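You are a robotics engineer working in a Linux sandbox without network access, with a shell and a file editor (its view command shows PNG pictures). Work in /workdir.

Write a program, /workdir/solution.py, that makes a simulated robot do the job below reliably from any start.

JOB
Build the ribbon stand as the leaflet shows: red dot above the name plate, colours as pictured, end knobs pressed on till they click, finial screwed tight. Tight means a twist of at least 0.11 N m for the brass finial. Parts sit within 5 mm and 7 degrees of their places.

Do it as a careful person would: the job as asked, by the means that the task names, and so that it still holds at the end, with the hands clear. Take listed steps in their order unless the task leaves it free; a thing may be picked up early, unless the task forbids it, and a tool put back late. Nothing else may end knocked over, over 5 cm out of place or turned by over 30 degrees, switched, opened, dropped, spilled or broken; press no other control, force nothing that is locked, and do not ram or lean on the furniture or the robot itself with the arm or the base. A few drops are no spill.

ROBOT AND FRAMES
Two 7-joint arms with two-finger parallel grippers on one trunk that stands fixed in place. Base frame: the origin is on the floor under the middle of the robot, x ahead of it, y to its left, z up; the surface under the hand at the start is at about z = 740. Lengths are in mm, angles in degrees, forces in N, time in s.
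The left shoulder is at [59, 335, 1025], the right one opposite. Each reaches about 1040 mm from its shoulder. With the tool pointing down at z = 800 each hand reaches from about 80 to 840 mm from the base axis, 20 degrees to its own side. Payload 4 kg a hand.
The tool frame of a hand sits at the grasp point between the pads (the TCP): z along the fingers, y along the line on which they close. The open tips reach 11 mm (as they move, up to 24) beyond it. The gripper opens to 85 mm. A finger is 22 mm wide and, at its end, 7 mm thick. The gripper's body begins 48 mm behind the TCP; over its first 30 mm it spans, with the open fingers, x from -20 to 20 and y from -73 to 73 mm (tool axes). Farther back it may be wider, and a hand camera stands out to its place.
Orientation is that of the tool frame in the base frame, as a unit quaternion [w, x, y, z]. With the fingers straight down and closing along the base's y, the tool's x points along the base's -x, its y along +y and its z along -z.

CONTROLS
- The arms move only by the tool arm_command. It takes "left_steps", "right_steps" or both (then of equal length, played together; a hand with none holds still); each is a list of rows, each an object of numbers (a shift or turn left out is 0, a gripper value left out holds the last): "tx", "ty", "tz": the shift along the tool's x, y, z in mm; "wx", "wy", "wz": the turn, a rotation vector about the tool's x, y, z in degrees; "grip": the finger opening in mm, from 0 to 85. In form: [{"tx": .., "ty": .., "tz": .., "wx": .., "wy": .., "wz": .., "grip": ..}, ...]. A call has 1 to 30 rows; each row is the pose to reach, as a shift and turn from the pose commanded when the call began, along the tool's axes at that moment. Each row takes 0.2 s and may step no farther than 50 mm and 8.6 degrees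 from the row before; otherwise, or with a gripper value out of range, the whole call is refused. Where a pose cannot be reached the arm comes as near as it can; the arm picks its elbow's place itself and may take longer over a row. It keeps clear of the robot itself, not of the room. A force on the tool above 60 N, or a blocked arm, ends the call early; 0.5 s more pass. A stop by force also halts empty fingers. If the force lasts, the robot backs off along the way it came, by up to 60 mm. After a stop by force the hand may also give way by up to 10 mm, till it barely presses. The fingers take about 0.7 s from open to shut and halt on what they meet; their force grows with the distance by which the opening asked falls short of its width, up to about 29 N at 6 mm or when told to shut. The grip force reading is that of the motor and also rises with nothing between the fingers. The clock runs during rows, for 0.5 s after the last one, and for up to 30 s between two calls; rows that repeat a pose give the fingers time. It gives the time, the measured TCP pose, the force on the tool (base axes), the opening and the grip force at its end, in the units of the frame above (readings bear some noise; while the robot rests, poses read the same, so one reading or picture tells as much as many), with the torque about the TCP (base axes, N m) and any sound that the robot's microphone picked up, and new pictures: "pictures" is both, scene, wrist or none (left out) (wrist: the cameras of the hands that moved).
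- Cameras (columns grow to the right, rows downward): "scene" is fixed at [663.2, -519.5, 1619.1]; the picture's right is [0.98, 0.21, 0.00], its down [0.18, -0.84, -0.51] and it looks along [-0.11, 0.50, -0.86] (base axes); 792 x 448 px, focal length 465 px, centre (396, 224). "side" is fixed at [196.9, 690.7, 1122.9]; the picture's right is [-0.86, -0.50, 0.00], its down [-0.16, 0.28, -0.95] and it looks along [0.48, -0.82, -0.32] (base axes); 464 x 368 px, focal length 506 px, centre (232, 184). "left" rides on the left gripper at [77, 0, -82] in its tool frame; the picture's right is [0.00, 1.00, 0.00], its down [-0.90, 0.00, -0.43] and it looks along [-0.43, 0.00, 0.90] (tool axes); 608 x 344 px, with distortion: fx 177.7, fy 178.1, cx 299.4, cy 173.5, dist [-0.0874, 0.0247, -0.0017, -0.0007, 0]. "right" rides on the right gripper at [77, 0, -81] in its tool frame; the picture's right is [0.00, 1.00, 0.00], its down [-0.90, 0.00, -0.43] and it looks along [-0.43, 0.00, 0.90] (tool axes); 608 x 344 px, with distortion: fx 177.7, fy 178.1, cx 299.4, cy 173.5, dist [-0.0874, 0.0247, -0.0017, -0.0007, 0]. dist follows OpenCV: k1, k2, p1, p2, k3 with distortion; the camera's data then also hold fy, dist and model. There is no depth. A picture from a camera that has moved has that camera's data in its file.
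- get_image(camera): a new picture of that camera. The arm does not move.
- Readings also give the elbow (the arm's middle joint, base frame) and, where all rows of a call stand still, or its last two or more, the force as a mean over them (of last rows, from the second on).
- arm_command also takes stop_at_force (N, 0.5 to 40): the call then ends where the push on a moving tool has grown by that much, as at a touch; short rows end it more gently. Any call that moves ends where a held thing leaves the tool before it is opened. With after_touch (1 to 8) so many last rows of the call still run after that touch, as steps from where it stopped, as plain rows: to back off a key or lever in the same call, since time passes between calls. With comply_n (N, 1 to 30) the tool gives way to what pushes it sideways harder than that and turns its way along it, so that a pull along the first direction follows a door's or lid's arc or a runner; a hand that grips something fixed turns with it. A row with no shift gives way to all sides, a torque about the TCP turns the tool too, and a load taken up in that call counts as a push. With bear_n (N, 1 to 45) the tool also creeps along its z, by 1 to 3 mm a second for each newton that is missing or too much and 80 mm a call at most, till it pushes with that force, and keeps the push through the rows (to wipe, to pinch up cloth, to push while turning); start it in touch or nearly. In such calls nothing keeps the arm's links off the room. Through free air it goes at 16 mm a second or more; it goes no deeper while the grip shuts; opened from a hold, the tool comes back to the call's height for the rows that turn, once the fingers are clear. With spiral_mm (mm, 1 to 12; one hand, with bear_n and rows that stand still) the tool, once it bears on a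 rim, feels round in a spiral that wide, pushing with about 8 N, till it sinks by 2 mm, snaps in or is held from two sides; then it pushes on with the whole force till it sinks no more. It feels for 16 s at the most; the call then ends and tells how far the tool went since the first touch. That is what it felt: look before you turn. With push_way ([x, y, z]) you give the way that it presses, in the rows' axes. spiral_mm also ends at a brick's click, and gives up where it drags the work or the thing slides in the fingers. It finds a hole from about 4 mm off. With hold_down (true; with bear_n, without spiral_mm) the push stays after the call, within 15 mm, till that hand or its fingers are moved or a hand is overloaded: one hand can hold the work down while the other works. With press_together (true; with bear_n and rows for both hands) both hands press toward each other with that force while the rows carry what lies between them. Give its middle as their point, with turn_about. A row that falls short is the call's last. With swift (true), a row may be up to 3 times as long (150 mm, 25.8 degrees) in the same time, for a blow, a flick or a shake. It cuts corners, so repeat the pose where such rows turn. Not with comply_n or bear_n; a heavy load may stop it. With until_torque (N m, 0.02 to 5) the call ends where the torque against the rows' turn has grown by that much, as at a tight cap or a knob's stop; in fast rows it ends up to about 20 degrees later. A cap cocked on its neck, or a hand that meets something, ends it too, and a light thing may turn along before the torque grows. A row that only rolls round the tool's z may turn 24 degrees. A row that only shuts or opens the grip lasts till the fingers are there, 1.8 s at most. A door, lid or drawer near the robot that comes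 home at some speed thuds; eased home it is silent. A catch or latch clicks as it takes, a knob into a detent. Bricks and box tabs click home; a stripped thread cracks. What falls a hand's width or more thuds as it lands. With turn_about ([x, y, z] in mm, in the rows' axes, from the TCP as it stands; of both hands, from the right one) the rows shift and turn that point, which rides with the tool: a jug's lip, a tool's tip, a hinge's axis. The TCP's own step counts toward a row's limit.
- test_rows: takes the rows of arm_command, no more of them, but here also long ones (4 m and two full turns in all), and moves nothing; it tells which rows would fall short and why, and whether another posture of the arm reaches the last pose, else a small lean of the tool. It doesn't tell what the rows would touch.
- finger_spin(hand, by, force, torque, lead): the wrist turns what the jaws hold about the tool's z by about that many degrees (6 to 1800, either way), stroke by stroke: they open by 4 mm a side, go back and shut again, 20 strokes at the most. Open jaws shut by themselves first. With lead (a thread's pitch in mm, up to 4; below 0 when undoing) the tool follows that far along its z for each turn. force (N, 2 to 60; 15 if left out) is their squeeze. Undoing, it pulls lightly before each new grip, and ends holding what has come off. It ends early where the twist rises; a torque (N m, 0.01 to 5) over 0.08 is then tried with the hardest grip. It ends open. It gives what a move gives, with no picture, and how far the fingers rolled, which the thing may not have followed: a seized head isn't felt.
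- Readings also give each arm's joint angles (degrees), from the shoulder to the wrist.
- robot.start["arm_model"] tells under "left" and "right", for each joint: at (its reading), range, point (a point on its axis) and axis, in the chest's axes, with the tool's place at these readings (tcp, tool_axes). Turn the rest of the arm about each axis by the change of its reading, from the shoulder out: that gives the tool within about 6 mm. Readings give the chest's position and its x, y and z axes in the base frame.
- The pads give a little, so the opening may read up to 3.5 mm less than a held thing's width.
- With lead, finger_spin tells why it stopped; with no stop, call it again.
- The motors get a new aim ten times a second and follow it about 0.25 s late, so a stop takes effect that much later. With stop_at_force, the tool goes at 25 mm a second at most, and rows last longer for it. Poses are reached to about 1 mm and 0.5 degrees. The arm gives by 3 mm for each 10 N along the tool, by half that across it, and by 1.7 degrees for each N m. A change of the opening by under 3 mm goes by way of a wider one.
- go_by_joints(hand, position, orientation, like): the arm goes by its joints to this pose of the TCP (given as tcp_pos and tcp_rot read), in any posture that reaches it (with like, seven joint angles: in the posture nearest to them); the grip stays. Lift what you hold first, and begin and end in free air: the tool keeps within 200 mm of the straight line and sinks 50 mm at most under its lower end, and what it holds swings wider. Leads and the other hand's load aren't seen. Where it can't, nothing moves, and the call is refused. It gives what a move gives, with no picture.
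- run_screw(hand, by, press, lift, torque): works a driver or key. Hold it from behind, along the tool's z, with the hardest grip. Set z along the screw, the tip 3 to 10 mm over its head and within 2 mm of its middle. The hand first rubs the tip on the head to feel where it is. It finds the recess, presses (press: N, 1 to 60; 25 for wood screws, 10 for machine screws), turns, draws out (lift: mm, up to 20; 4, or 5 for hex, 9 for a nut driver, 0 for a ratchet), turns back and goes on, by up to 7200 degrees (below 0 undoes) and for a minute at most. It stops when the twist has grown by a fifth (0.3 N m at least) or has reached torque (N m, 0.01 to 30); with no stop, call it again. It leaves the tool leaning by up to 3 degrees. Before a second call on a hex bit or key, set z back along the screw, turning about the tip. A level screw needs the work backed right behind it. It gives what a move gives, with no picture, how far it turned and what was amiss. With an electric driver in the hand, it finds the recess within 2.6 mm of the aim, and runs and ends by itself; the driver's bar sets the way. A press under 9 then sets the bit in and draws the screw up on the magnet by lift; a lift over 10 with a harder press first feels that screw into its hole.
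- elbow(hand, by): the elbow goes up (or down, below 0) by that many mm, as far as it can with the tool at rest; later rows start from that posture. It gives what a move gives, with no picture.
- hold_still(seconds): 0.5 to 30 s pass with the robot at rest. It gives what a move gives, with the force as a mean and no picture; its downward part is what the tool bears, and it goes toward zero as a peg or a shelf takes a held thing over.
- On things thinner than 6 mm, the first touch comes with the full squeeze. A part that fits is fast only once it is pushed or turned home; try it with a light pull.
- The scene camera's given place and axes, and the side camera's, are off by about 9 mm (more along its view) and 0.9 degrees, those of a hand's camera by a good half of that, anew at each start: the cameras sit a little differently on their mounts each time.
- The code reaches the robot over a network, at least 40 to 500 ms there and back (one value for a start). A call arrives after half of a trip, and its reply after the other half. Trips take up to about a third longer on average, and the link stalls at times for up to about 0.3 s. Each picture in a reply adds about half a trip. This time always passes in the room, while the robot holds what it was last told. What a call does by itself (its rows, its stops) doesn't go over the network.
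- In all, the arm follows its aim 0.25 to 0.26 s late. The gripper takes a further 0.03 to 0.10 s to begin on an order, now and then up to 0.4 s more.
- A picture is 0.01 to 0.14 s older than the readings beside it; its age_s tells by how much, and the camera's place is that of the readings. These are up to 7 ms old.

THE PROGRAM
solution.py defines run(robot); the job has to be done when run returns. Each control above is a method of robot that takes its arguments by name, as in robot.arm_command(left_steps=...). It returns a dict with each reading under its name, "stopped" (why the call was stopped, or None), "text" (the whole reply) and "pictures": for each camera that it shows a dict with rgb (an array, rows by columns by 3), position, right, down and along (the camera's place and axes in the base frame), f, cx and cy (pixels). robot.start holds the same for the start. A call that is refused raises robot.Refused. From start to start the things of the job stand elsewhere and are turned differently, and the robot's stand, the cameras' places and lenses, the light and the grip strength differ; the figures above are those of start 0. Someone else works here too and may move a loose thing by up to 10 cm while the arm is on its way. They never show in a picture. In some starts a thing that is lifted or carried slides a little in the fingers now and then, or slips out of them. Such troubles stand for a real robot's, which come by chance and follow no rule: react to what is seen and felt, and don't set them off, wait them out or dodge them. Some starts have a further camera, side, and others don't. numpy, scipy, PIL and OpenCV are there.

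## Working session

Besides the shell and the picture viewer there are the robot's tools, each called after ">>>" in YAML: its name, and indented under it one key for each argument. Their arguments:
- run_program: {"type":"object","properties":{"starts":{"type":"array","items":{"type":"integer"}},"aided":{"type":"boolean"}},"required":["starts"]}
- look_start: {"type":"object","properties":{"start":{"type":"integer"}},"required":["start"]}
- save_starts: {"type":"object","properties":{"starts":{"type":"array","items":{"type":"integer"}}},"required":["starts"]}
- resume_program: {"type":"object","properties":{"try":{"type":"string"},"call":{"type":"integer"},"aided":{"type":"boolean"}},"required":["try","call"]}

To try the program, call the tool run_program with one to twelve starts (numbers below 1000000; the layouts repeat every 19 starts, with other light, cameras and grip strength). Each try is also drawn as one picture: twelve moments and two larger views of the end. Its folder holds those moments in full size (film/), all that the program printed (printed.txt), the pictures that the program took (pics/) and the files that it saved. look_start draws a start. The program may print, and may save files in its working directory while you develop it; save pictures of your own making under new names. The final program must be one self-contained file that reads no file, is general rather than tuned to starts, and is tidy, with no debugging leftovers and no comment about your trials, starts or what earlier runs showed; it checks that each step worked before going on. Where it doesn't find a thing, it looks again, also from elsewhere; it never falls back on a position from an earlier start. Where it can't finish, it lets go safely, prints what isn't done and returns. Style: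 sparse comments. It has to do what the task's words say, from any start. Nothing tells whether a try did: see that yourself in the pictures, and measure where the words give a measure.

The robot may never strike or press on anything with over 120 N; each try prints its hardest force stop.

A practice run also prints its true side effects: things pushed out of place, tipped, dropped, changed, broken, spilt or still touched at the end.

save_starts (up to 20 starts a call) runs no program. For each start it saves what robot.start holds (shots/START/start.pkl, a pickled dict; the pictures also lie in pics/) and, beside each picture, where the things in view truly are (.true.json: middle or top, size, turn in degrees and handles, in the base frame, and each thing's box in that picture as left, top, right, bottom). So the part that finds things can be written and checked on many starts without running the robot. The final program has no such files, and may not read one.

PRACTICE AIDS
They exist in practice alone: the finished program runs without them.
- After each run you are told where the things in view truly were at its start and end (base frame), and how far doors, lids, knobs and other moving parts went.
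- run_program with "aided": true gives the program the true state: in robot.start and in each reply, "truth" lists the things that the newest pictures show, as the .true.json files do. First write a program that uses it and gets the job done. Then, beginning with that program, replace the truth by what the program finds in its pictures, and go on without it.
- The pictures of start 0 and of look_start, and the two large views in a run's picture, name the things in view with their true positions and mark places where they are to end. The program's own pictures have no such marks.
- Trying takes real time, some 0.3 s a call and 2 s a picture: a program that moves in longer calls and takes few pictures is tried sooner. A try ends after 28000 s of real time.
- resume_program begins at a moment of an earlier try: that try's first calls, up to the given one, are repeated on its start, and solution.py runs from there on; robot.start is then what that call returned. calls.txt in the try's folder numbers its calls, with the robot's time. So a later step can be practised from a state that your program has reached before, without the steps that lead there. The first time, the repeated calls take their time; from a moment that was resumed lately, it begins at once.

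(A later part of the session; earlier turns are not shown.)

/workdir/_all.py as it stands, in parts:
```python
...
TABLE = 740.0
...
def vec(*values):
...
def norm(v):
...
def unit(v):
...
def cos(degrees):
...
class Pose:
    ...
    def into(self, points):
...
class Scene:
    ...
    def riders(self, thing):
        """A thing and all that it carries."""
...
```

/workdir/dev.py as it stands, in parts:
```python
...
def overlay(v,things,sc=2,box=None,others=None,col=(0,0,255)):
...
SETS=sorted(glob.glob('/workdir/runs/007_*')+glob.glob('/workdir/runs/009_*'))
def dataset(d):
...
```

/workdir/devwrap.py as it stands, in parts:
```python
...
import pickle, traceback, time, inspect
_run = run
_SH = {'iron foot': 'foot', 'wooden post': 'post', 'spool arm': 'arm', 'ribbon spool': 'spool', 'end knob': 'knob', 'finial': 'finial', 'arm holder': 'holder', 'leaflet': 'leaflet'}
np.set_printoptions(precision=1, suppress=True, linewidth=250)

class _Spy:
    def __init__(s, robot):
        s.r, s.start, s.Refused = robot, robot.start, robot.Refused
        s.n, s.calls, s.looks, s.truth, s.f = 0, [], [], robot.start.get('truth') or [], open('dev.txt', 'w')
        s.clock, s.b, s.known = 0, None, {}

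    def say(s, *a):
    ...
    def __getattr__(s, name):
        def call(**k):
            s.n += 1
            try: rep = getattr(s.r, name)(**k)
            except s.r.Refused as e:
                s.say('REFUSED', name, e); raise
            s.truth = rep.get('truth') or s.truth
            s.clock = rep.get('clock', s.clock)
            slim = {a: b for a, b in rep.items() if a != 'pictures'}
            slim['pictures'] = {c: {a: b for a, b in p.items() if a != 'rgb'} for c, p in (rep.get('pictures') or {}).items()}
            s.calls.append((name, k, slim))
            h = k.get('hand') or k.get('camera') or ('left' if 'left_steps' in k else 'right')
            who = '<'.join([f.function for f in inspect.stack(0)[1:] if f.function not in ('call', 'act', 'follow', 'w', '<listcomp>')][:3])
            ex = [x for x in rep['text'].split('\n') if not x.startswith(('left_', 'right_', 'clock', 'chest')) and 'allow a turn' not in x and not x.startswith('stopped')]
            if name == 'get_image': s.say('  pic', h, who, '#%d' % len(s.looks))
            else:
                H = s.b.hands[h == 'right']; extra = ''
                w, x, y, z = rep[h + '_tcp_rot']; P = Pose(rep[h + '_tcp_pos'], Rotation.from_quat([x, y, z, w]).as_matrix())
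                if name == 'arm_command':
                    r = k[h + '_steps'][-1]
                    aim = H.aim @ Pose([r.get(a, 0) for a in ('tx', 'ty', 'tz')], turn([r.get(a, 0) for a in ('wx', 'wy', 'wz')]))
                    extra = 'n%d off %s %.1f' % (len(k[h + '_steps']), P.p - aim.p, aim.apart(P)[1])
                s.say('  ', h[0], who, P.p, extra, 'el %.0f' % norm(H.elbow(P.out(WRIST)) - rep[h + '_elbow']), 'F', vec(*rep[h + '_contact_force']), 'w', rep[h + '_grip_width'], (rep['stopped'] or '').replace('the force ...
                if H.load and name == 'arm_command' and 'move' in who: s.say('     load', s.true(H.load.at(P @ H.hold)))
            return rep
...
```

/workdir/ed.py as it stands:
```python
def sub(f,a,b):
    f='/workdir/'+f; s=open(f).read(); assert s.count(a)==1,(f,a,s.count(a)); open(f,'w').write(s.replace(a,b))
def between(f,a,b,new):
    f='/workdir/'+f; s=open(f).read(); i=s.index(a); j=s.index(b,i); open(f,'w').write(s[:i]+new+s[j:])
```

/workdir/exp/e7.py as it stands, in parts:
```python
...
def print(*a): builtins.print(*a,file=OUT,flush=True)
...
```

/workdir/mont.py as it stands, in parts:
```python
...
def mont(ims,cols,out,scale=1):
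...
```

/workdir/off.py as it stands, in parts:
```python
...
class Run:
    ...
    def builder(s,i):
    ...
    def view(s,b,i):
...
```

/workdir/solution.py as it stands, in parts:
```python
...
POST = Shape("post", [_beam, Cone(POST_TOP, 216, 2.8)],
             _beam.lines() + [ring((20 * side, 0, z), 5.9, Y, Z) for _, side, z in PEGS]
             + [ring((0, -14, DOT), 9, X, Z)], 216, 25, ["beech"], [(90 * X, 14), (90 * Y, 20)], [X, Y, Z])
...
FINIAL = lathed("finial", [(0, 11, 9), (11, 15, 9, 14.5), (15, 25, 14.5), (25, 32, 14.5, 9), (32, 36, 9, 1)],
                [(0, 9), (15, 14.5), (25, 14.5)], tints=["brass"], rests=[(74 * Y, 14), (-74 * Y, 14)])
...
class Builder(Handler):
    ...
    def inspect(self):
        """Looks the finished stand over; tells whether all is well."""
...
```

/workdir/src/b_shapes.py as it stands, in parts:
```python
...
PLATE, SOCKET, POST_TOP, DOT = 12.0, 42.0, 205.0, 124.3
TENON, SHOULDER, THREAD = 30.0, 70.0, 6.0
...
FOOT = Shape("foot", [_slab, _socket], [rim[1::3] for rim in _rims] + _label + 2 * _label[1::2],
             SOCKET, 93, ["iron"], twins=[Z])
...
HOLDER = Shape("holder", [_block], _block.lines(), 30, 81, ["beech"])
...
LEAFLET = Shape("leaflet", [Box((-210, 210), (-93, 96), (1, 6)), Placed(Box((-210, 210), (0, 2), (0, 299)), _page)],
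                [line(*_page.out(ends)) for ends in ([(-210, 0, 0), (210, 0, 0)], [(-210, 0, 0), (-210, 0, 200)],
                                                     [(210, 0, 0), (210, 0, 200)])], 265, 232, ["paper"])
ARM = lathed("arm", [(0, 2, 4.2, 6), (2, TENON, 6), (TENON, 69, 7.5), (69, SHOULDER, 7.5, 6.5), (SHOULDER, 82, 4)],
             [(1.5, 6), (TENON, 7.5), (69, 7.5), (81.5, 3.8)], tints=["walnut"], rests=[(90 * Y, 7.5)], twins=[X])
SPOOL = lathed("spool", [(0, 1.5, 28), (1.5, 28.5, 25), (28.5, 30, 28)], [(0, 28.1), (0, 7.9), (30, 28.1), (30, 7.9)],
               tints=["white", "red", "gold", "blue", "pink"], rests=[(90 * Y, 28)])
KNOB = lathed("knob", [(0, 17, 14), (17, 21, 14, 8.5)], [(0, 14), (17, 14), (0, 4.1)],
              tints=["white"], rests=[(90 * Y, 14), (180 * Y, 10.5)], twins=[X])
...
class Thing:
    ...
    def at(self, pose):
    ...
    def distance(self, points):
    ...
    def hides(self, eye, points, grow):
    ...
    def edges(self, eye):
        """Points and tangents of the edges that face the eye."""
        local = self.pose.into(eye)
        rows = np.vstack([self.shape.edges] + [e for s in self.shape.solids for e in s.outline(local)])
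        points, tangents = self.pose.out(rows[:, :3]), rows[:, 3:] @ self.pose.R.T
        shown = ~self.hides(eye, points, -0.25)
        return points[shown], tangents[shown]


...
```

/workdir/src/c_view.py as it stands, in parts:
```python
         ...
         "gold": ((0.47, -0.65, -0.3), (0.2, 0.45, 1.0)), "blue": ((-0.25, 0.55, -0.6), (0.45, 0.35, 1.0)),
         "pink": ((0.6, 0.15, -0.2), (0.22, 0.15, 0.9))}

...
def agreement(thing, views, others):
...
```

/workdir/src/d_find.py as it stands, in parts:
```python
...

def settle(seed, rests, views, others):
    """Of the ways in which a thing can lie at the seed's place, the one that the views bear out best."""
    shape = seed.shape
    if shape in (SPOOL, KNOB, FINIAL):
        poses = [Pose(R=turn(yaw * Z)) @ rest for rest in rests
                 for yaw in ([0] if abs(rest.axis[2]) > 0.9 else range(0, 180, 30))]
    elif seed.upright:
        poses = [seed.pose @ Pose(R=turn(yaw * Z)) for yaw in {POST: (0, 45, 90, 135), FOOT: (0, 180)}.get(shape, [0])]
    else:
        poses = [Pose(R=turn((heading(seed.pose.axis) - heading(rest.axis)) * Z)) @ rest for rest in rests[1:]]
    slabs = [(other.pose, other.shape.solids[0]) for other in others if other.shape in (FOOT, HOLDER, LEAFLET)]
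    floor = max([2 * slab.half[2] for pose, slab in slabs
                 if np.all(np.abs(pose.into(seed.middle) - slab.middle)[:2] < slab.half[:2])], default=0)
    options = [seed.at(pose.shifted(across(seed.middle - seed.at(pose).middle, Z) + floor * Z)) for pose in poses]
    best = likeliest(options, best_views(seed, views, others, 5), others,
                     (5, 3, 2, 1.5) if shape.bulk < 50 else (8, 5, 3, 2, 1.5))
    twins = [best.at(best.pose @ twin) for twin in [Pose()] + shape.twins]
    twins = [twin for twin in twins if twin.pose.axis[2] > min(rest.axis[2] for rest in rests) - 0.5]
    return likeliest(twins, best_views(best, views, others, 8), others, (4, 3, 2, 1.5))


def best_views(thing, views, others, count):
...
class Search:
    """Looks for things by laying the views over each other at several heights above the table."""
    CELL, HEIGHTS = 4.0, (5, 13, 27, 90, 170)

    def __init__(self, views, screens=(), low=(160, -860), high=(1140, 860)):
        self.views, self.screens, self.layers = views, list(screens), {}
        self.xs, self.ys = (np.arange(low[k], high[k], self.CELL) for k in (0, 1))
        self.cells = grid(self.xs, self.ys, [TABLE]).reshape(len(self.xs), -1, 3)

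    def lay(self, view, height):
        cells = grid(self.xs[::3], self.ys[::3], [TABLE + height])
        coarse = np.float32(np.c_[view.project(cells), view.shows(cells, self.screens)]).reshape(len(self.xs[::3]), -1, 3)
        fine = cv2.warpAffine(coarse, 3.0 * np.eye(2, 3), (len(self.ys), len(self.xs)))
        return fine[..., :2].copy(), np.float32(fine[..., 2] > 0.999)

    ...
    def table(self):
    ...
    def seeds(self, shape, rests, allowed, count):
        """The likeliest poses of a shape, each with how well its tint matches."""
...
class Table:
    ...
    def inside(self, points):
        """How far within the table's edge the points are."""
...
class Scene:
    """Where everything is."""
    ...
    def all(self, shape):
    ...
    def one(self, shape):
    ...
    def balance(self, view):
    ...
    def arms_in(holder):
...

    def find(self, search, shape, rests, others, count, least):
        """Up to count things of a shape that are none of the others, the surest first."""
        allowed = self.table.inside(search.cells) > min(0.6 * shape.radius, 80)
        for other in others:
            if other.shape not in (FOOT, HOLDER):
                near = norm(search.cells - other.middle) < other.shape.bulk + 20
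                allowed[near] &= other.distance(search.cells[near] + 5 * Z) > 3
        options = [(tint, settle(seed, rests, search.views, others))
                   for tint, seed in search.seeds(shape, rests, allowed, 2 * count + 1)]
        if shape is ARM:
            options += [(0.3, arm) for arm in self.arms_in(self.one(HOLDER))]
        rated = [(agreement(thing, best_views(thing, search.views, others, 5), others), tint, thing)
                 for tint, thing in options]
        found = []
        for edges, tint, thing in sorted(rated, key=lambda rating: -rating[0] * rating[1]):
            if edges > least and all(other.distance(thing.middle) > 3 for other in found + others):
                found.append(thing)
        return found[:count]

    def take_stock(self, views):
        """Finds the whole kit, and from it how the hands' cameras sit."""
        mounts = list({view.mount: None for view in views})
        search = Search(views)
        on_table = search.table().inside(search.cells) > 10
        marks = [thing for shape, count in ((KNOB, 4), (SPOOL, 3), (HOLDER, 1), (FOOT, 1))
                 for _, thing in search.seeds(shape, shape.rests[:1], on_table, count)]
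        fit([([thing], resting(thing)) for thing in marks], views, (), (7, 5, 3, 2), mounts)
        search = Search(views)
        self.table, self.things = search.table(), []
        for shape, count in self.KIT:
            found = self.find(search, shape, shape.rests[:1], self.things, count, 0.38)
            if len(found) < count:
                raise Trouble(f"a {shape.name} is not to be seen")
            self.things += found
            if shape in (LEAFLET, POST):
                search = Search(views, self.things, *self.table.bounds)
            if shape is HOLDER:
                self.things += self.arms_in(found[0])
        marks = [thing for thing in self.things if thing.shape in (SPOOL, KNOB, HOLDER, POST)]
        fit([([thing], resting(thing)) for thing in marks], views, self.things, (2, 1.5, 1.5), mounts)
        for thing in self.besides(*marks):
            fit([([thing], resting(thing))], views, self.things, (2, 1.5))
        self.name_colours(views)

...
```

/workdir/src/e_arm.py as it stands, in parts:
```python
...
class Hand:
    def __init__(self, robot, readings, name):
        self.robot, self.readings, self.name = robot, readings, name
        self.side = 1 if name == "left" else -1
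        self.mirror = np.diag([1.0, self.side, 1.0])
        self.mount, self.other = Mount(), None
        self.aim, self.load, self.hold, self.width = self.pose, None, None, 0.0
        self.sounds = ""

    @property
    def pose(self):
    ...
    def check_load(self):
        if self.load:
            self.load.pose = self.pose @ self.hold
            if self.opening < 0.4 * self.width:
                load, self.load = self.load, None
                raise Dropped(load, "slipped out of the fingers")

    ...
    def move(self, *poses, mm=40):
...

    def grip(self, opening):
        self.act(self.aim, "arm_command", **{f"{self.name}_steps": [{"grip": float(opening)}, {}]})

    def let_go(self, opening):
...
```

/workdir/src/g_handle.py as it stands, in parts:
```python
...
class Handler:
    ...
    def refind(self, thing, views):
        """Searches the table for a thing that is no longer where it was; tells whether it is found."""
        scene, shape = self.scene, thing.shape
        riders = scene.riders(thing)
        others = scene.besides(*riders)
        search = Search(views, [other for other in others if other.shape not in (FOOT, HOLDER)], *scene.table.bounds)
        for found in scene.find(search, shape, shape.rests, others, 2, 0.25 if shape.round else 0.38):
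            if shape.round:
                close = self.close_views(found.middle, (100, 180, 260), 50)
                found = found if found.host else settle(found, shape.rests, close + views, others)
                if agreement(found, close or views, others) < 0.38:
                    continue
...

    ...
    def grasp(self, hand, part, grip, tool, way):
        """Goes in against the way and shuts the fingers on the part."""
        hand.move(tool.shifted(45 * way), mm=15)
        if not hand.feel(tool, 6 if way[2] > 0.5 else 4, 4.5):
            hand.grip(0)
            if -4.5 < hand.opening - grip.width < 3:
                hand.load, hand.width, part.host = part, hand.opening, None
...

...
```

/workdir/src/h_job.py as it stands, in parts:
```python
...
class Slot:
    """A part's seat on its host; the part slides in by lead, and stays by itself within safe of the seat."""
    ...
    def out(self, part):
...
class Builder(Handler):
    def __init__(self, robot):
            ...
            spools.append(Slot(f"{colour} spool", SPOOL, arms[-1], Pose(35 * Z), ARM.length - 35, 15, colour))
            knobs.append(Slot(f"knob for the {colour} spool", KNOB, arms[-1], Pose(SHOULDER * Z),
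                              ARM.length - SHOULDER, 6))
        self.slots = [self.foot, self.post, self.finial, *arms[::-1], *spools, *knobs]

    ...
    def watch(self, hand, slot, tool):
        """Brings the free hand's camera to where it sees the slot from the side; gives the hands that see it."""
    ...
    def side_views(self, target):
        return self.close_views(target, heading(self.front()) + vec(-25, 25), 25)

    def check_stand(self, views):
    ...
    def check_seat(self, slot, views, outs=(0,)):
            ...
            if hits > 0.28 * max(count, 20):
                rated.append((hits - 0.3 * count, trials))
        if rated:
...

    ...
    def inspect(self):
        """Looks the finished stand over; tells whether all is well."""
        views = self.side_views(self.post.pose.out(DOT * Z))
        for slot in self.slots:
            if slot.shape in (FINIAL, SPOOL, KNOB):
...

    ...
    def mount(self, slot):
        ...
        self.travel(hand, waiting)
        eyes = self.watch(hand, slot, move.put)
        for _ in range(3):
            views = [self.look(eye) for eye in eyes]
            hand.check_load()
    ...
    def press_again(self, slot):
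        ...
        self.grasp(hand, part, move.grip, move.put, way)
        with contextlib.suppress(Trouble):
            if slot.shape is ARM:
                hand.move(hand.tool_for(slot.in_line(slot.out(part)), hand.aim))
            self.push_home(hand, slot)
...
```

View /workdir/v/a.png

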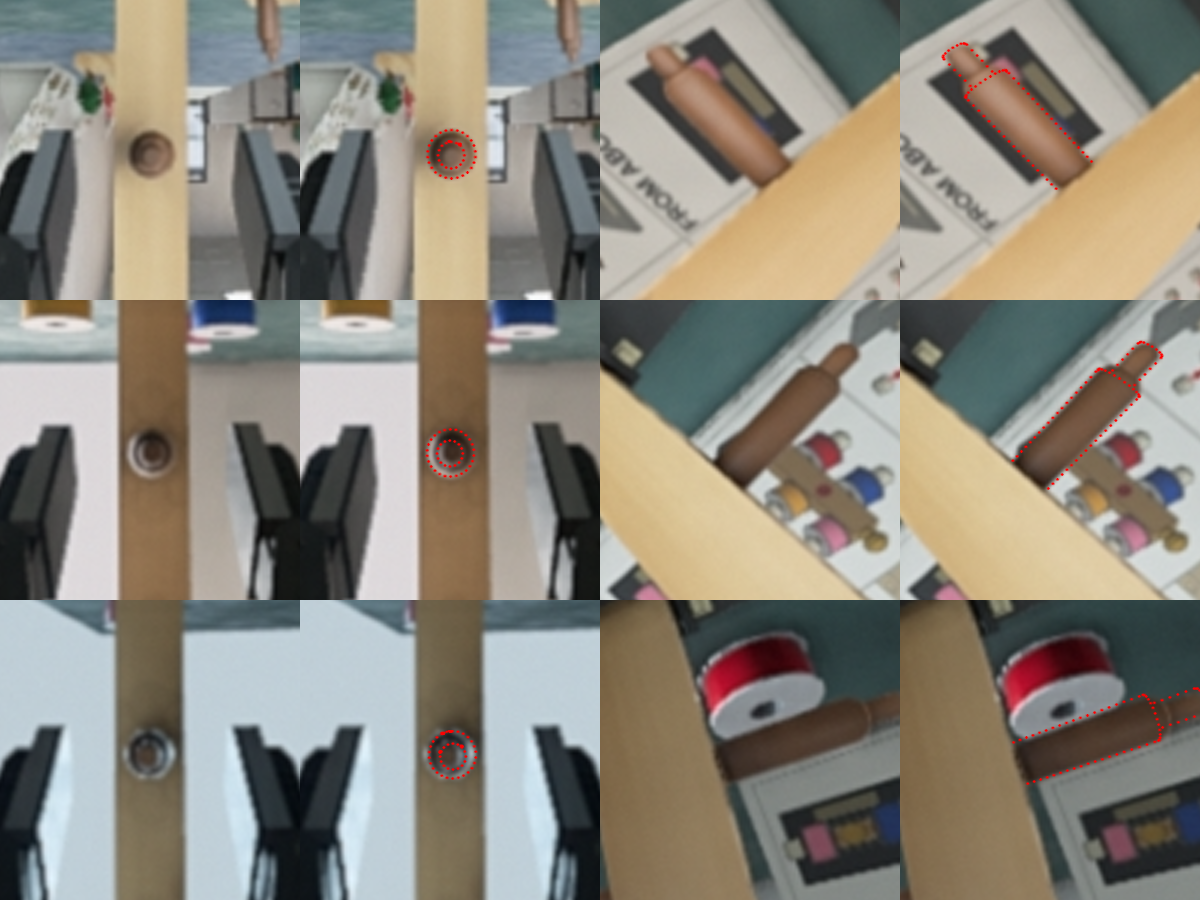

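```bash
cd /workdir && cat > t2.py <<'E'
from ed import *
sub('src/b_shapes.py','''        shown = ~self.hides(eye, points, -0.25)
''','''        shown = ~self.hides(eye, points, -0.25) & (np.abs((unit(points - eye) * tangents).sum(1)) < cos(15))
''')
sub('src/h_job.py','''                rated.append((hits - 0.3 * count, trials))''','''                rated.append((hits / max(count, 20), trials))''')
sub('src/h_job.py','''            knobs.append(Slot(f"knob for the {colour} spool", KNOB, arms[-1], Pose(SHOULDER * Z),
                              ARM.length - SHOULDER, 6))''','''            knobs.append(Slot(f"knob for the {colour} spool", KNOB, arms[-1], Pose(72 * Z), ARM.length - 72, 5))''')
E
python3 t2.py; for s in 6 14 18 8; do grep -E ' seat ' runs/013_start$s/dev.txt | tail -9 | sed -E 's/ yaw.*//; s/  +/ /g' | cut -d' ' -f5- | cut -c1-90 | grep -v spool\ True\ agree\ 0.[789]; done
cat > t.py <<'E'
from off import *
ims=[]
for d in ('013_start6','013_start8'):
    R=Run(d); i=len(R.looks)-1; b=R.builder(i); V=[R.view(b,j) for j in(i-1,i)]
    b.check_stand(V)
    for v in V: ims+=[overlay(v,b.scene.riders(b.foot.part),1.5)]
mont(ims,2,'v/a.png')
E
python3 t.py
```

```text
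finial True agree 0.52/171 out 0.9 ERR [-0.6 0.1 0.9]
red spool True agree 0.60/245 out 0.4 ERR [-1.2 0.1 0.8]
blue spool True agree 0.61/243 out -0.2 ERR [-1.3 0.7 0.3]
pink spool True agree 0.57/130 out 1.5 ERR [-0.8 2. -0.1]
knob for the red spool True agree 0.57/173 out 2.6 ERR [-1.4 0.4 0.1]
knob for the blue spool True agree 0.52/154 out 2.9 ERR [-1.6 0.2 0.1]
red spool True agree 0.63/197 out 1.1 ERR [ 1. -0.7 -0.4]
blue spool True agree 0.60/202 out -1.1 ERR [-0.9 0.1 0.6]
knob for the red spool True agree 0.62/109 out 2.3 ERR [-0.5 -0.5 -0. ]
knob for the blue spool True agree 0.55/99 out 1.7 ERR [-0.3 -0. -0. ]
finial True agree 0.55/107 out -0.2 ERR [-0.7 -1.2 -0.2]
red spool True agree 0.52/196 out 2.6 ERR [-0.2 -1.2 0.2]
gold spool True agree 0.66/198 out -0.0 ERR [-1.1 0.4 0.1]
blue spool True agree 0.57/195 out 0.5 ERR [-1. -0.1 0. ]
knob for the red spool True agree 0.64/111 out 3.3 ERR [-0.9 0.6 0. ]
knob for the blue spool True agree 0.63/95 out 3.5 ERR [-1.5 -0.6 -0.3]
knob for the pink spool True agree 0.58/33 out 0.7 ERR [-0.5 -0.4 -0.6]
finial True agree 0.32/91 out 0.7 ERR [-0.6 -0. 0.7]
red spool True agree 0.54/195 out 0.3 ERR [-1. 1. 1.]
pink spool True agree 0.48/210 out 0.8 ERR [-1.4 -0. 0.8]
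knob for the gold spool True agree 0.65/120 out 1.8 ERR [ 0. -0.2 0.5]
```

View /workdir/v/a.png

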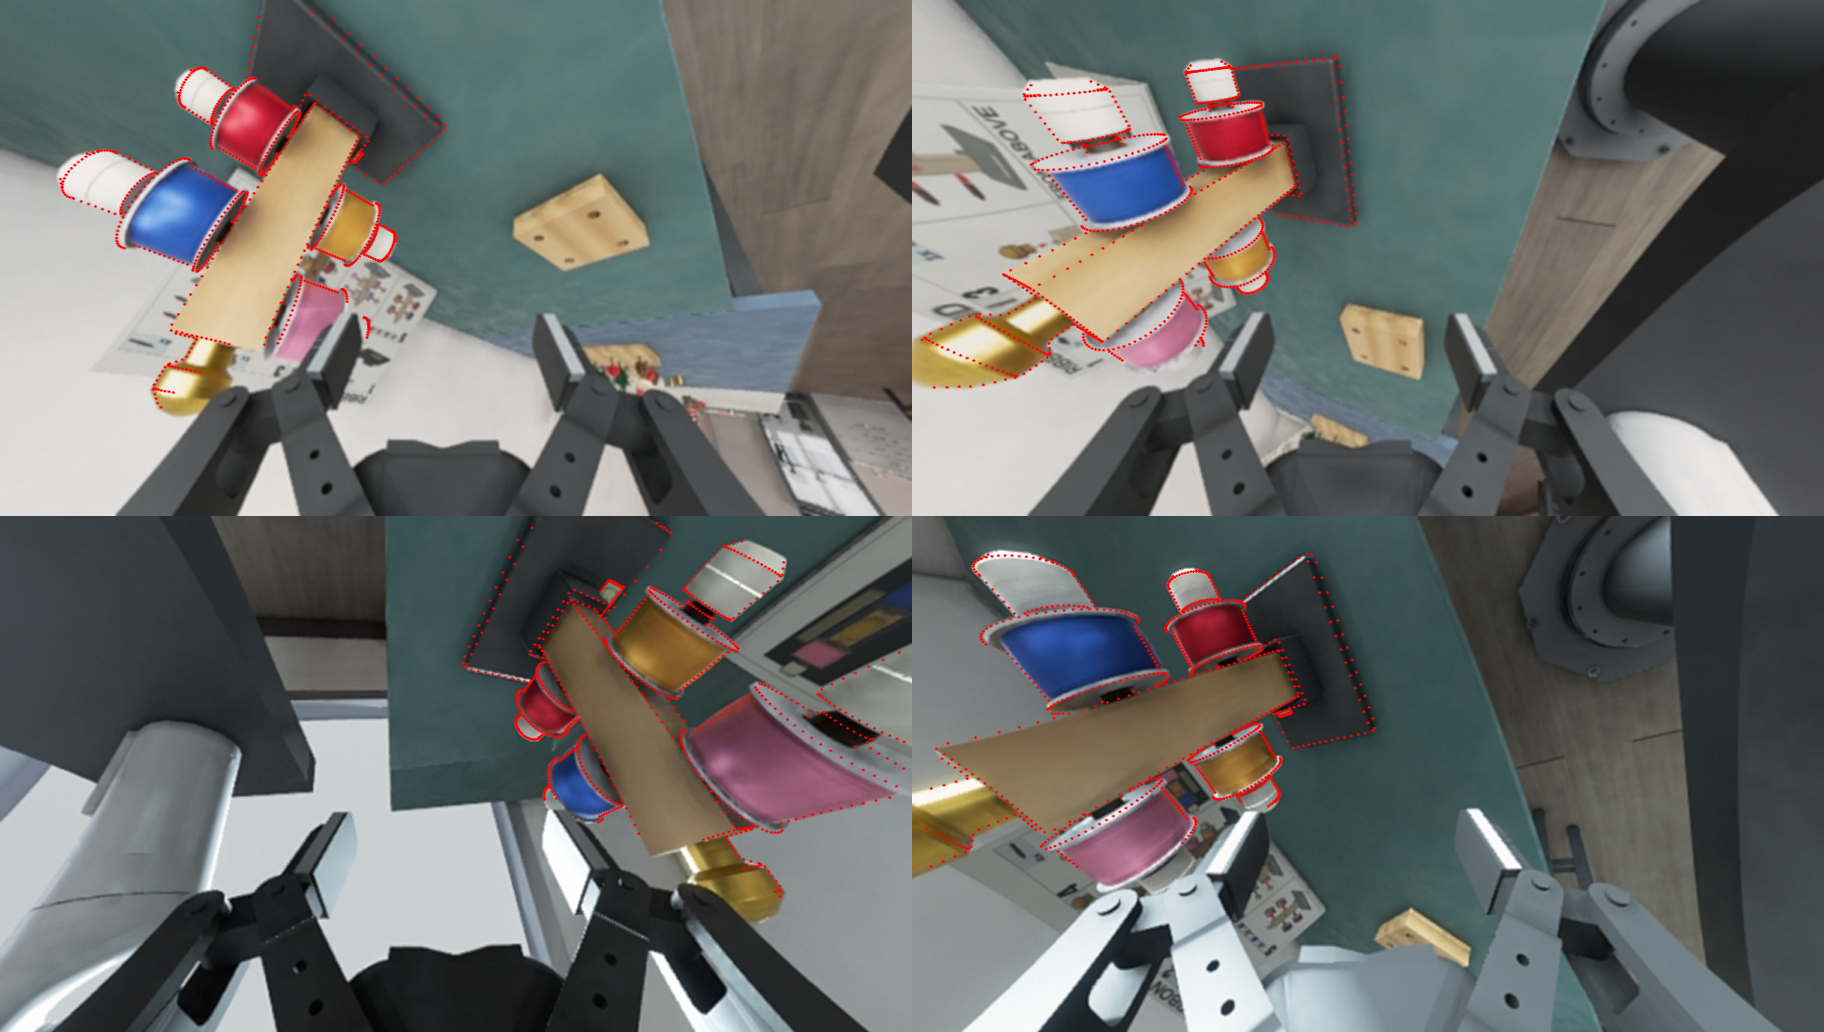

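```bash
cd /workdir && cat > t2.py <<'E'
from ed import *
# search
sub('src/b_shapes.py','''(81.5, 3.8)], tints=["walnut"], rests=[(90 * Y, 7.5)], twins=[X])''','''(81.5, 3.8)],
             tints=["walnut", "gloss"], rests=[(90 * Y, 7.5)], twins=[X])''')
sub('src/c_view.py','''         "pink": ((0.6, 0.15, -0.2), (0.22, 0.15, 0.9))}''','''         "pink": ((0.6, 0.15, -0.2), (0.22, 0.15, 0.9)), "gloss": ((0.3, -0.04, 0.3), (0.11, 0.12, 0.6))}''')
sub('src/d_find.py','''def settle(seed, rests, views, others):''','''def floor_at(points, others):
    """How far above the table a thing would rest at these places."""
    floor = np.zeros(points.shape[:-1])
    for other in others:
        if other.shape in (FOOT, HOLDER):
            slab = other.shape.solids[0].half
            floor = np.where(np.all(np.abs(other.pose.into(points)[..., :2]) < slab[:2], -1), 2 * slab[2], floor)
    return floor


def settle(seed, rests, views, others):''')
between('src/d_find.py','''    slabs = [(other.pose''','''    options = [seed.at(pose.shifted''','''    floor = floor_at(seed.middle, others)
''')
sub('src/d_find.py','''    """Looks for things by laying the views over each other at several heights above the table."""''','''    """Looks for things by laying the views over each other at several heights above a floor."""''')
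sub('src/d_find.py','''high=(1140, 860)):
        self.views, self.screens, self.layers = views, list(screens), {}''','''high=(1140, 860), floor=0.0):
        self.views, self.screens, self.floor, self.layers = views, list(screens), floor, {}''')
sub('src/d_find.py','''self.ys[::3], [TABLE + height])''','''self.ys[::3], [TABLE + self.floor + height])''')
between('src/d_find.py','''    def find(self, search''','''    def take_stock''','''    def sightings(self, search, shape, rests, others, count):
        """Things of a shape that may be there besides the others, each with how well its tint matches."""
        allowed = self.table.inside(search.cells) > min(0.6 * shape.radius, 80)
        allowed &= floor_at(search.cells, others) == search.floor
        for other in others:
            near = norm(search.cells - other.middle) < other.shape.bulk + 40
            allowed[near] &= other.distance(search.cells[near] + (search.floor + 5) * Z) > 3
        return [(tint, settle(seed, rests, search.views, others))
                for tint, seed in search.seeds(shape, rests, allowed, count)]

    @staticmethod
    def surest(sightings, views, others, least):
        rated = [(agreement(thing, best_views(thing, views, others, 5), others), tint, thing) for tint, thing in sightings]
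        found = []
        for edges, tint, thing in sorted(rated, key=lambda rating: -rating[0] * rating[1]):
            if edges > least and all(other.distance(thing.middle) > 3 for other in found + others):
                found.append(thing)
        return found

    def hunt(self, shape, views, others):
        """Where a stray thing may be, however it lies, the surest first."""
        searches = [Search(views, others, *self.table.bounds)]
        searches += [Search(views, others, other.pose.p - 120, other.pose.p + 120, floor_at(other.pose.p, others))
                     for other in others if other.shape in (FOOT, HOLDER) and shape not in (FOOT, HOLDER, LEAFLET)]
        sightings = [each for search in searches for each in self.sightings(search, shape, shape.rests, others, 3)]
        if shape is ARM:
            sightings += [(0.3, arm) for arm in self.arms_in(self.one(HOLDER))]
        return self.surest(sightings, views, others, 0.25 if shape.round else 0.38)

''')
sub('src/d_find.py','''            found = self.find(search, shape, shape.rests[:1], self.things, count, 0.38)
''','''            sightings = self.sightings(search, shape, shape.rests[:1], self.things, 2 * count + 1)
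            found = self.surest(sightings, views, self.things, 0.38)[:count]
''')
between('src/g_handle.py','''        search = Search(views, [other''','''            if shape.round:
                close''','''        for found in scene.hunt(shape, views, others)[:3]:
''')
# grip
sub('src/e_arm.py','''        self.sounds = ""
''','''        self.asked, self.sounds = 85.0, ""
''')
sub('src/e_arm.py','''            if self.opening < 0.4 * self.width:''','''            if self.opening < max(0.4 * self.width, self.asked + 1.2):''')
sub('src/e_arm.py','''    def grip(self, opening):
''','''    def grip(self, opening):
        self.asked = opening
''')
sub('src/g_handle.py','''shuts the fingers on the part."""''','''shuts the fingers on the part, gently if it is a light one."""''')
sub('src/g_handle.py','''            hand.grip(0)
            if -4.5 < hand.opening - grip.width < 3:''','''            hand.grip(grip.width - 4 if part.shape.round else 0)
            if -2.6 < hand.opening - grip.width < 3:''')
sub('src/h_job.py','''        eyes = self.watch(hand, slot, move.put)
''','''        eyes = self.watch(hand, slot, move.put)
        hand.grip(0)
''')
sub('src/h_job.py','''        with contextlib.suppress(Trouble):
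''','''        with contextlib.suppress(Trouble):
            hand.grip(0)
''')
sub('src/h_job.py','''        views = self.side_views(self.post.pose.out(DOT * Z))
''','''        views = [view for side in (-50, 50) for view in self.side_views(self.post.pose.out((side, 0, DOT)))]
''')
sub('src/h_job.py','vec(-25, 25), 25)','vec(-18, 18), 25)')
E
python3 t2.py
cat > t.py <<'E'
from off import *
k=int(sys.argv[1])
if k==0:
  for d,idx,sh in (('013_start5',[38,39,40,41],ARM),('013_start5',[38,39,40,41,48,49,50,51,52,53],ARM)):
    R=Run(d); b=R.builder(idx[-1]); V=[R.view(b,i) for i in idx]; S=b.scene; t=time.time()
    for f in S.hunt(sh,V,S.things): print(f.middle,f.pose.axis,'%.2f'%agreement(f,best_views(f,V,S.things,5),S.things))
    print(time.time()-t)
for d in SETS[k::2]:
    V,T,m,lf=dataset(d); S=Scene()
    for v in V: S.balance(v)
    try: S.take_stock(V); print(d[-10:],'%.1f'%max(min(norm(t.middle-u.middle) for u in S.things if u.shape is t.shape and u.colour==t.colour) for t in T),end='; ')
    except Trouble as e: print(d,e)
E
time sh r.sh t.py
```

```text
[ 454.29 -336.71  747.11] [-0.73  0.68 -0.03] 0.50
[450.    16.14 759.42] [ 0.09 -1.   -0.01] 0.41
[362.56 185.21 777.6 ] [-0.16  0.99  0.01] 0.34
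[503.07  82.31 757.25] [-0.99  0.05  0.09] 0.33
1.4829497337341309
[ 454.75 -335.66  747.95] [-0.72  0.69 -0.03] 0.48
[450.2   17.56 760.82] [-0.12 -0.99 -0.09] 0.41
[534.43 -21.19 759.59] [0.03 1.   0.05] 0.32
2.4053421020507812
07_start12 2.2; 07_start21 1.1; 07_start24 1.2; 09_start38 1.1; 09_start44 1.9; 09_start47 1.2; 09_start49 1.3; 09_start52 1.7; 09_start54 1.3; 07_start20 0.7; 07_start22 1.0; 07_start27 1.1; 09_start42 1.8; 09_start45 0.9; 09_start48 1.6; 09_start51 1.3; 09_start53 1.6; 09_start55 1.1; 
real	1m20.151s
user	2m31.197s
sys	0m0.786s
```

```bash
cd /workdir && cat > t2.py <<'E'
from ed import *
sub('devwrap.py','''            s.n += 1
''','''            s.n += 1
            if name == 'arm_command' and _DROP:
                h = 'left' if 'left_steps' in k else 'right'; H = s.b.hands[h == 'right']
                if H.load and H.load.shape is not FOOT and 'travel' in [f.function for f in inspect.stack(0)] and s.dice.random() < _DROP * len(k[h + '_steps']) / 40 * (1.6 if H.load.shape in (POST, FINIAL) else 1):
                    rows = k[h + '_steps']; cut = s.dice.integers(len(rows)); rows = [dict(r) for r in rows[:min(cut + 2, 26)]]
                    rows[max(len(rows) - 2, 0)]['grip'] = min(H.width + 10, 85)
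                    rows += [dict(rows[-1], grip=min(H.width + 10, 85))] * 2 + [dict(rows[-1], grip=float(H.asked))] * 2
                    k[h + '_steps'] = rows; s.say('DEVDROP', H.load)
''')
sub('devwrap.py','''        s.clock, s.b, s.known = 0, None, {}''','''        s.clock, s.b, s.known = 0, None, {}
        s.dice = np.random.default_rng(int(robot.start['left_tcp_pos'][0] * 10))''')
sub('devwrap.py','_run = run\n','_run = run\n_DROP = 0\n')
E
python3 t2.py
cat > build.sh <<'E'
cd /workdir
cat src/*.py > solution.py
[ "$1" = dev ] && sed "s/^_DROP = 0/_DROP = ${2:-0}/" devwrap.py >> solution.py
python3 -c "import solution" && wc -l solution.py
E
cat mock.py | head -60; sh build.sh dev 0.28
```

```text
from dev import *
import json
class Mock:
    class Refused(Exception): pass
    def __init__(s,k):
        s.start=pickle.load(open(f'shots/{k}/start.pkl','rb')); s.r={k:v for k,v in s.start.items() if k!='pictures'}
        T={}
        for f in glob.glob(f'shots/{k}/pics/*.true.json'):
            j=json.load(open(f))
            for t in (j if isinstance(j,list) else j['things']): T[t['name'],tuple(t['centre'])]=t
        s.P={h:tcp(s.r,h) for h in('left','right')}; s.t=0; s.calls=0; s.pics=0; s.log=[]
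    def put(s,h,p):
        s.P[h]=p; q=Rotation.from_matrix(p.R).as_quat(); s.r[h+'_tcp_pos']=p.p; s.r[h+'_tcp_rot']=[q[3],*q[:3]]
        s.r[h+'_elbow']=s.b.hands[h=='right'].elbow(p.out(WRIST))
    def rep(s,stopped=None): s.calls+=1; return {**s.r,'stopped':stopped,'text':'heard: snap'}
    def arm_command(s,left_steps=None,right_steps=None,stop_at_force=None,**k):
        h='left' if left_steps else 'right'; rows=left_steps or right_steps; p0=s.P[h]; s.t+=.2*len(rows)+.8
        for r in rows:
            s.put(h,p0@Pose([r.get(k,0) for k in('tx','ty','tz')],turn([r.get(k,0) for k in('wx','wy','wz')])))
            if 'grip' in r: s.r[h+'_grip_width']=r['grip'] or s.width
            H=s.b.hands[h=='right']
            if stop_at_force and H.load and H.load.at(s.P[h]@H.hold).balls[:,2].min()<739.5: return s.rep('force')
        return s.rep()
    def go_by_joints(s,hand,position,orientation,like):
        s.put(hand,tcp({'a_tcp_pos':position,'a_tcp_rot':orientation},'a')); s.t+=6; return s.rep()
    def finger_spin(s,**k): return s.rep('the twist at the wrist rose to the torque asked for')
    def hold_still(s,**k): return s.rep()
def scenes():
    try: return pickle.load(open('scenes.pkl','rb'))
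    except Exception: pass
    out={}
    for d in SETS:
        V,T,m,lf=dataset(d); S=Scene()
        for v in V: S.balance(v)
        S.take_stock(V); out[int(d[-2:])%19]=(S.table.pose.p,S.table.half,[(t.shape.name,t.pose.p,t.pose.R,t.colour) for t in S.things])
    pickle.dump(out,open('scenes.pkl','wb')); return out
BY={s.name:s for s in(FOOT,POST,HOLDER,LEAFLET,ARM,SPOOL,KNOB,FINIAL)}
class B(Builder):
    def look(s,hand): hand.robot.pics+=1; return None
    def check_seat(s,*a): return True
    def check_hold(s,*a): return True
    def pick_up(s,m):
        r=m.hand.robot; r.width=m.grip.width
        r.log.append('%s%s%d'%(m.hand.name[0].upper(),m.part.shape.name[:2],GRIPS[m.part.shape].index(m.grip))); super().pick_up(m)
    def set_down(s,hand,goal,like):
        hand.robot.log.append('v'+('(%d,%d,%d)'%(*goal.p[:2],heading(goal.R[:,0])) if hand.load.shape is FOOT else '')); return super().set_down(hand,goal,like)
    def watch(s,hand,slot,tool):
        ok=super().watch(hand,slot,tool); d=hand.other.pose.out(CAMERA)-slot.pose.out((0,0,slot.lead+10))
        if len(ok)<2 or d[2]>150 : hand.robot.log.append('w%d'%(90-bearing(d)[1]) if len(ok)>1 else 'NOWATCH')
        return ok
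def play(k,change=None):
    r=Mock(k); b=r.b=B(r); p,half,things=scenes()[k]
    def stock(v):
        b.scene.table=Table(p[:2],2*half,0); b.scene.things=[Thing(BY[n],Pose(p,R),c) for n,p,R,c in things]
        for t in b.scene.all(ARM): t.host=b.scene.one(HOLDER)
        if change: change(b)
    b.scene.confirm=lambda *a:True; b.scene.gone=lambda *a:False
    b.scene.take_stock=stock
    t0=time.process_time(); b.build(); b.leave()
    print(k,'OK' if all(s.done for s in b.slots) else 'FAIL','cpu %.0f sim %.0f calls %d pics %d'%(time.process_time()-t0,r.t,r.calls,r.pics),' '.join(r.log),flush=True)
1868 solution.py
```

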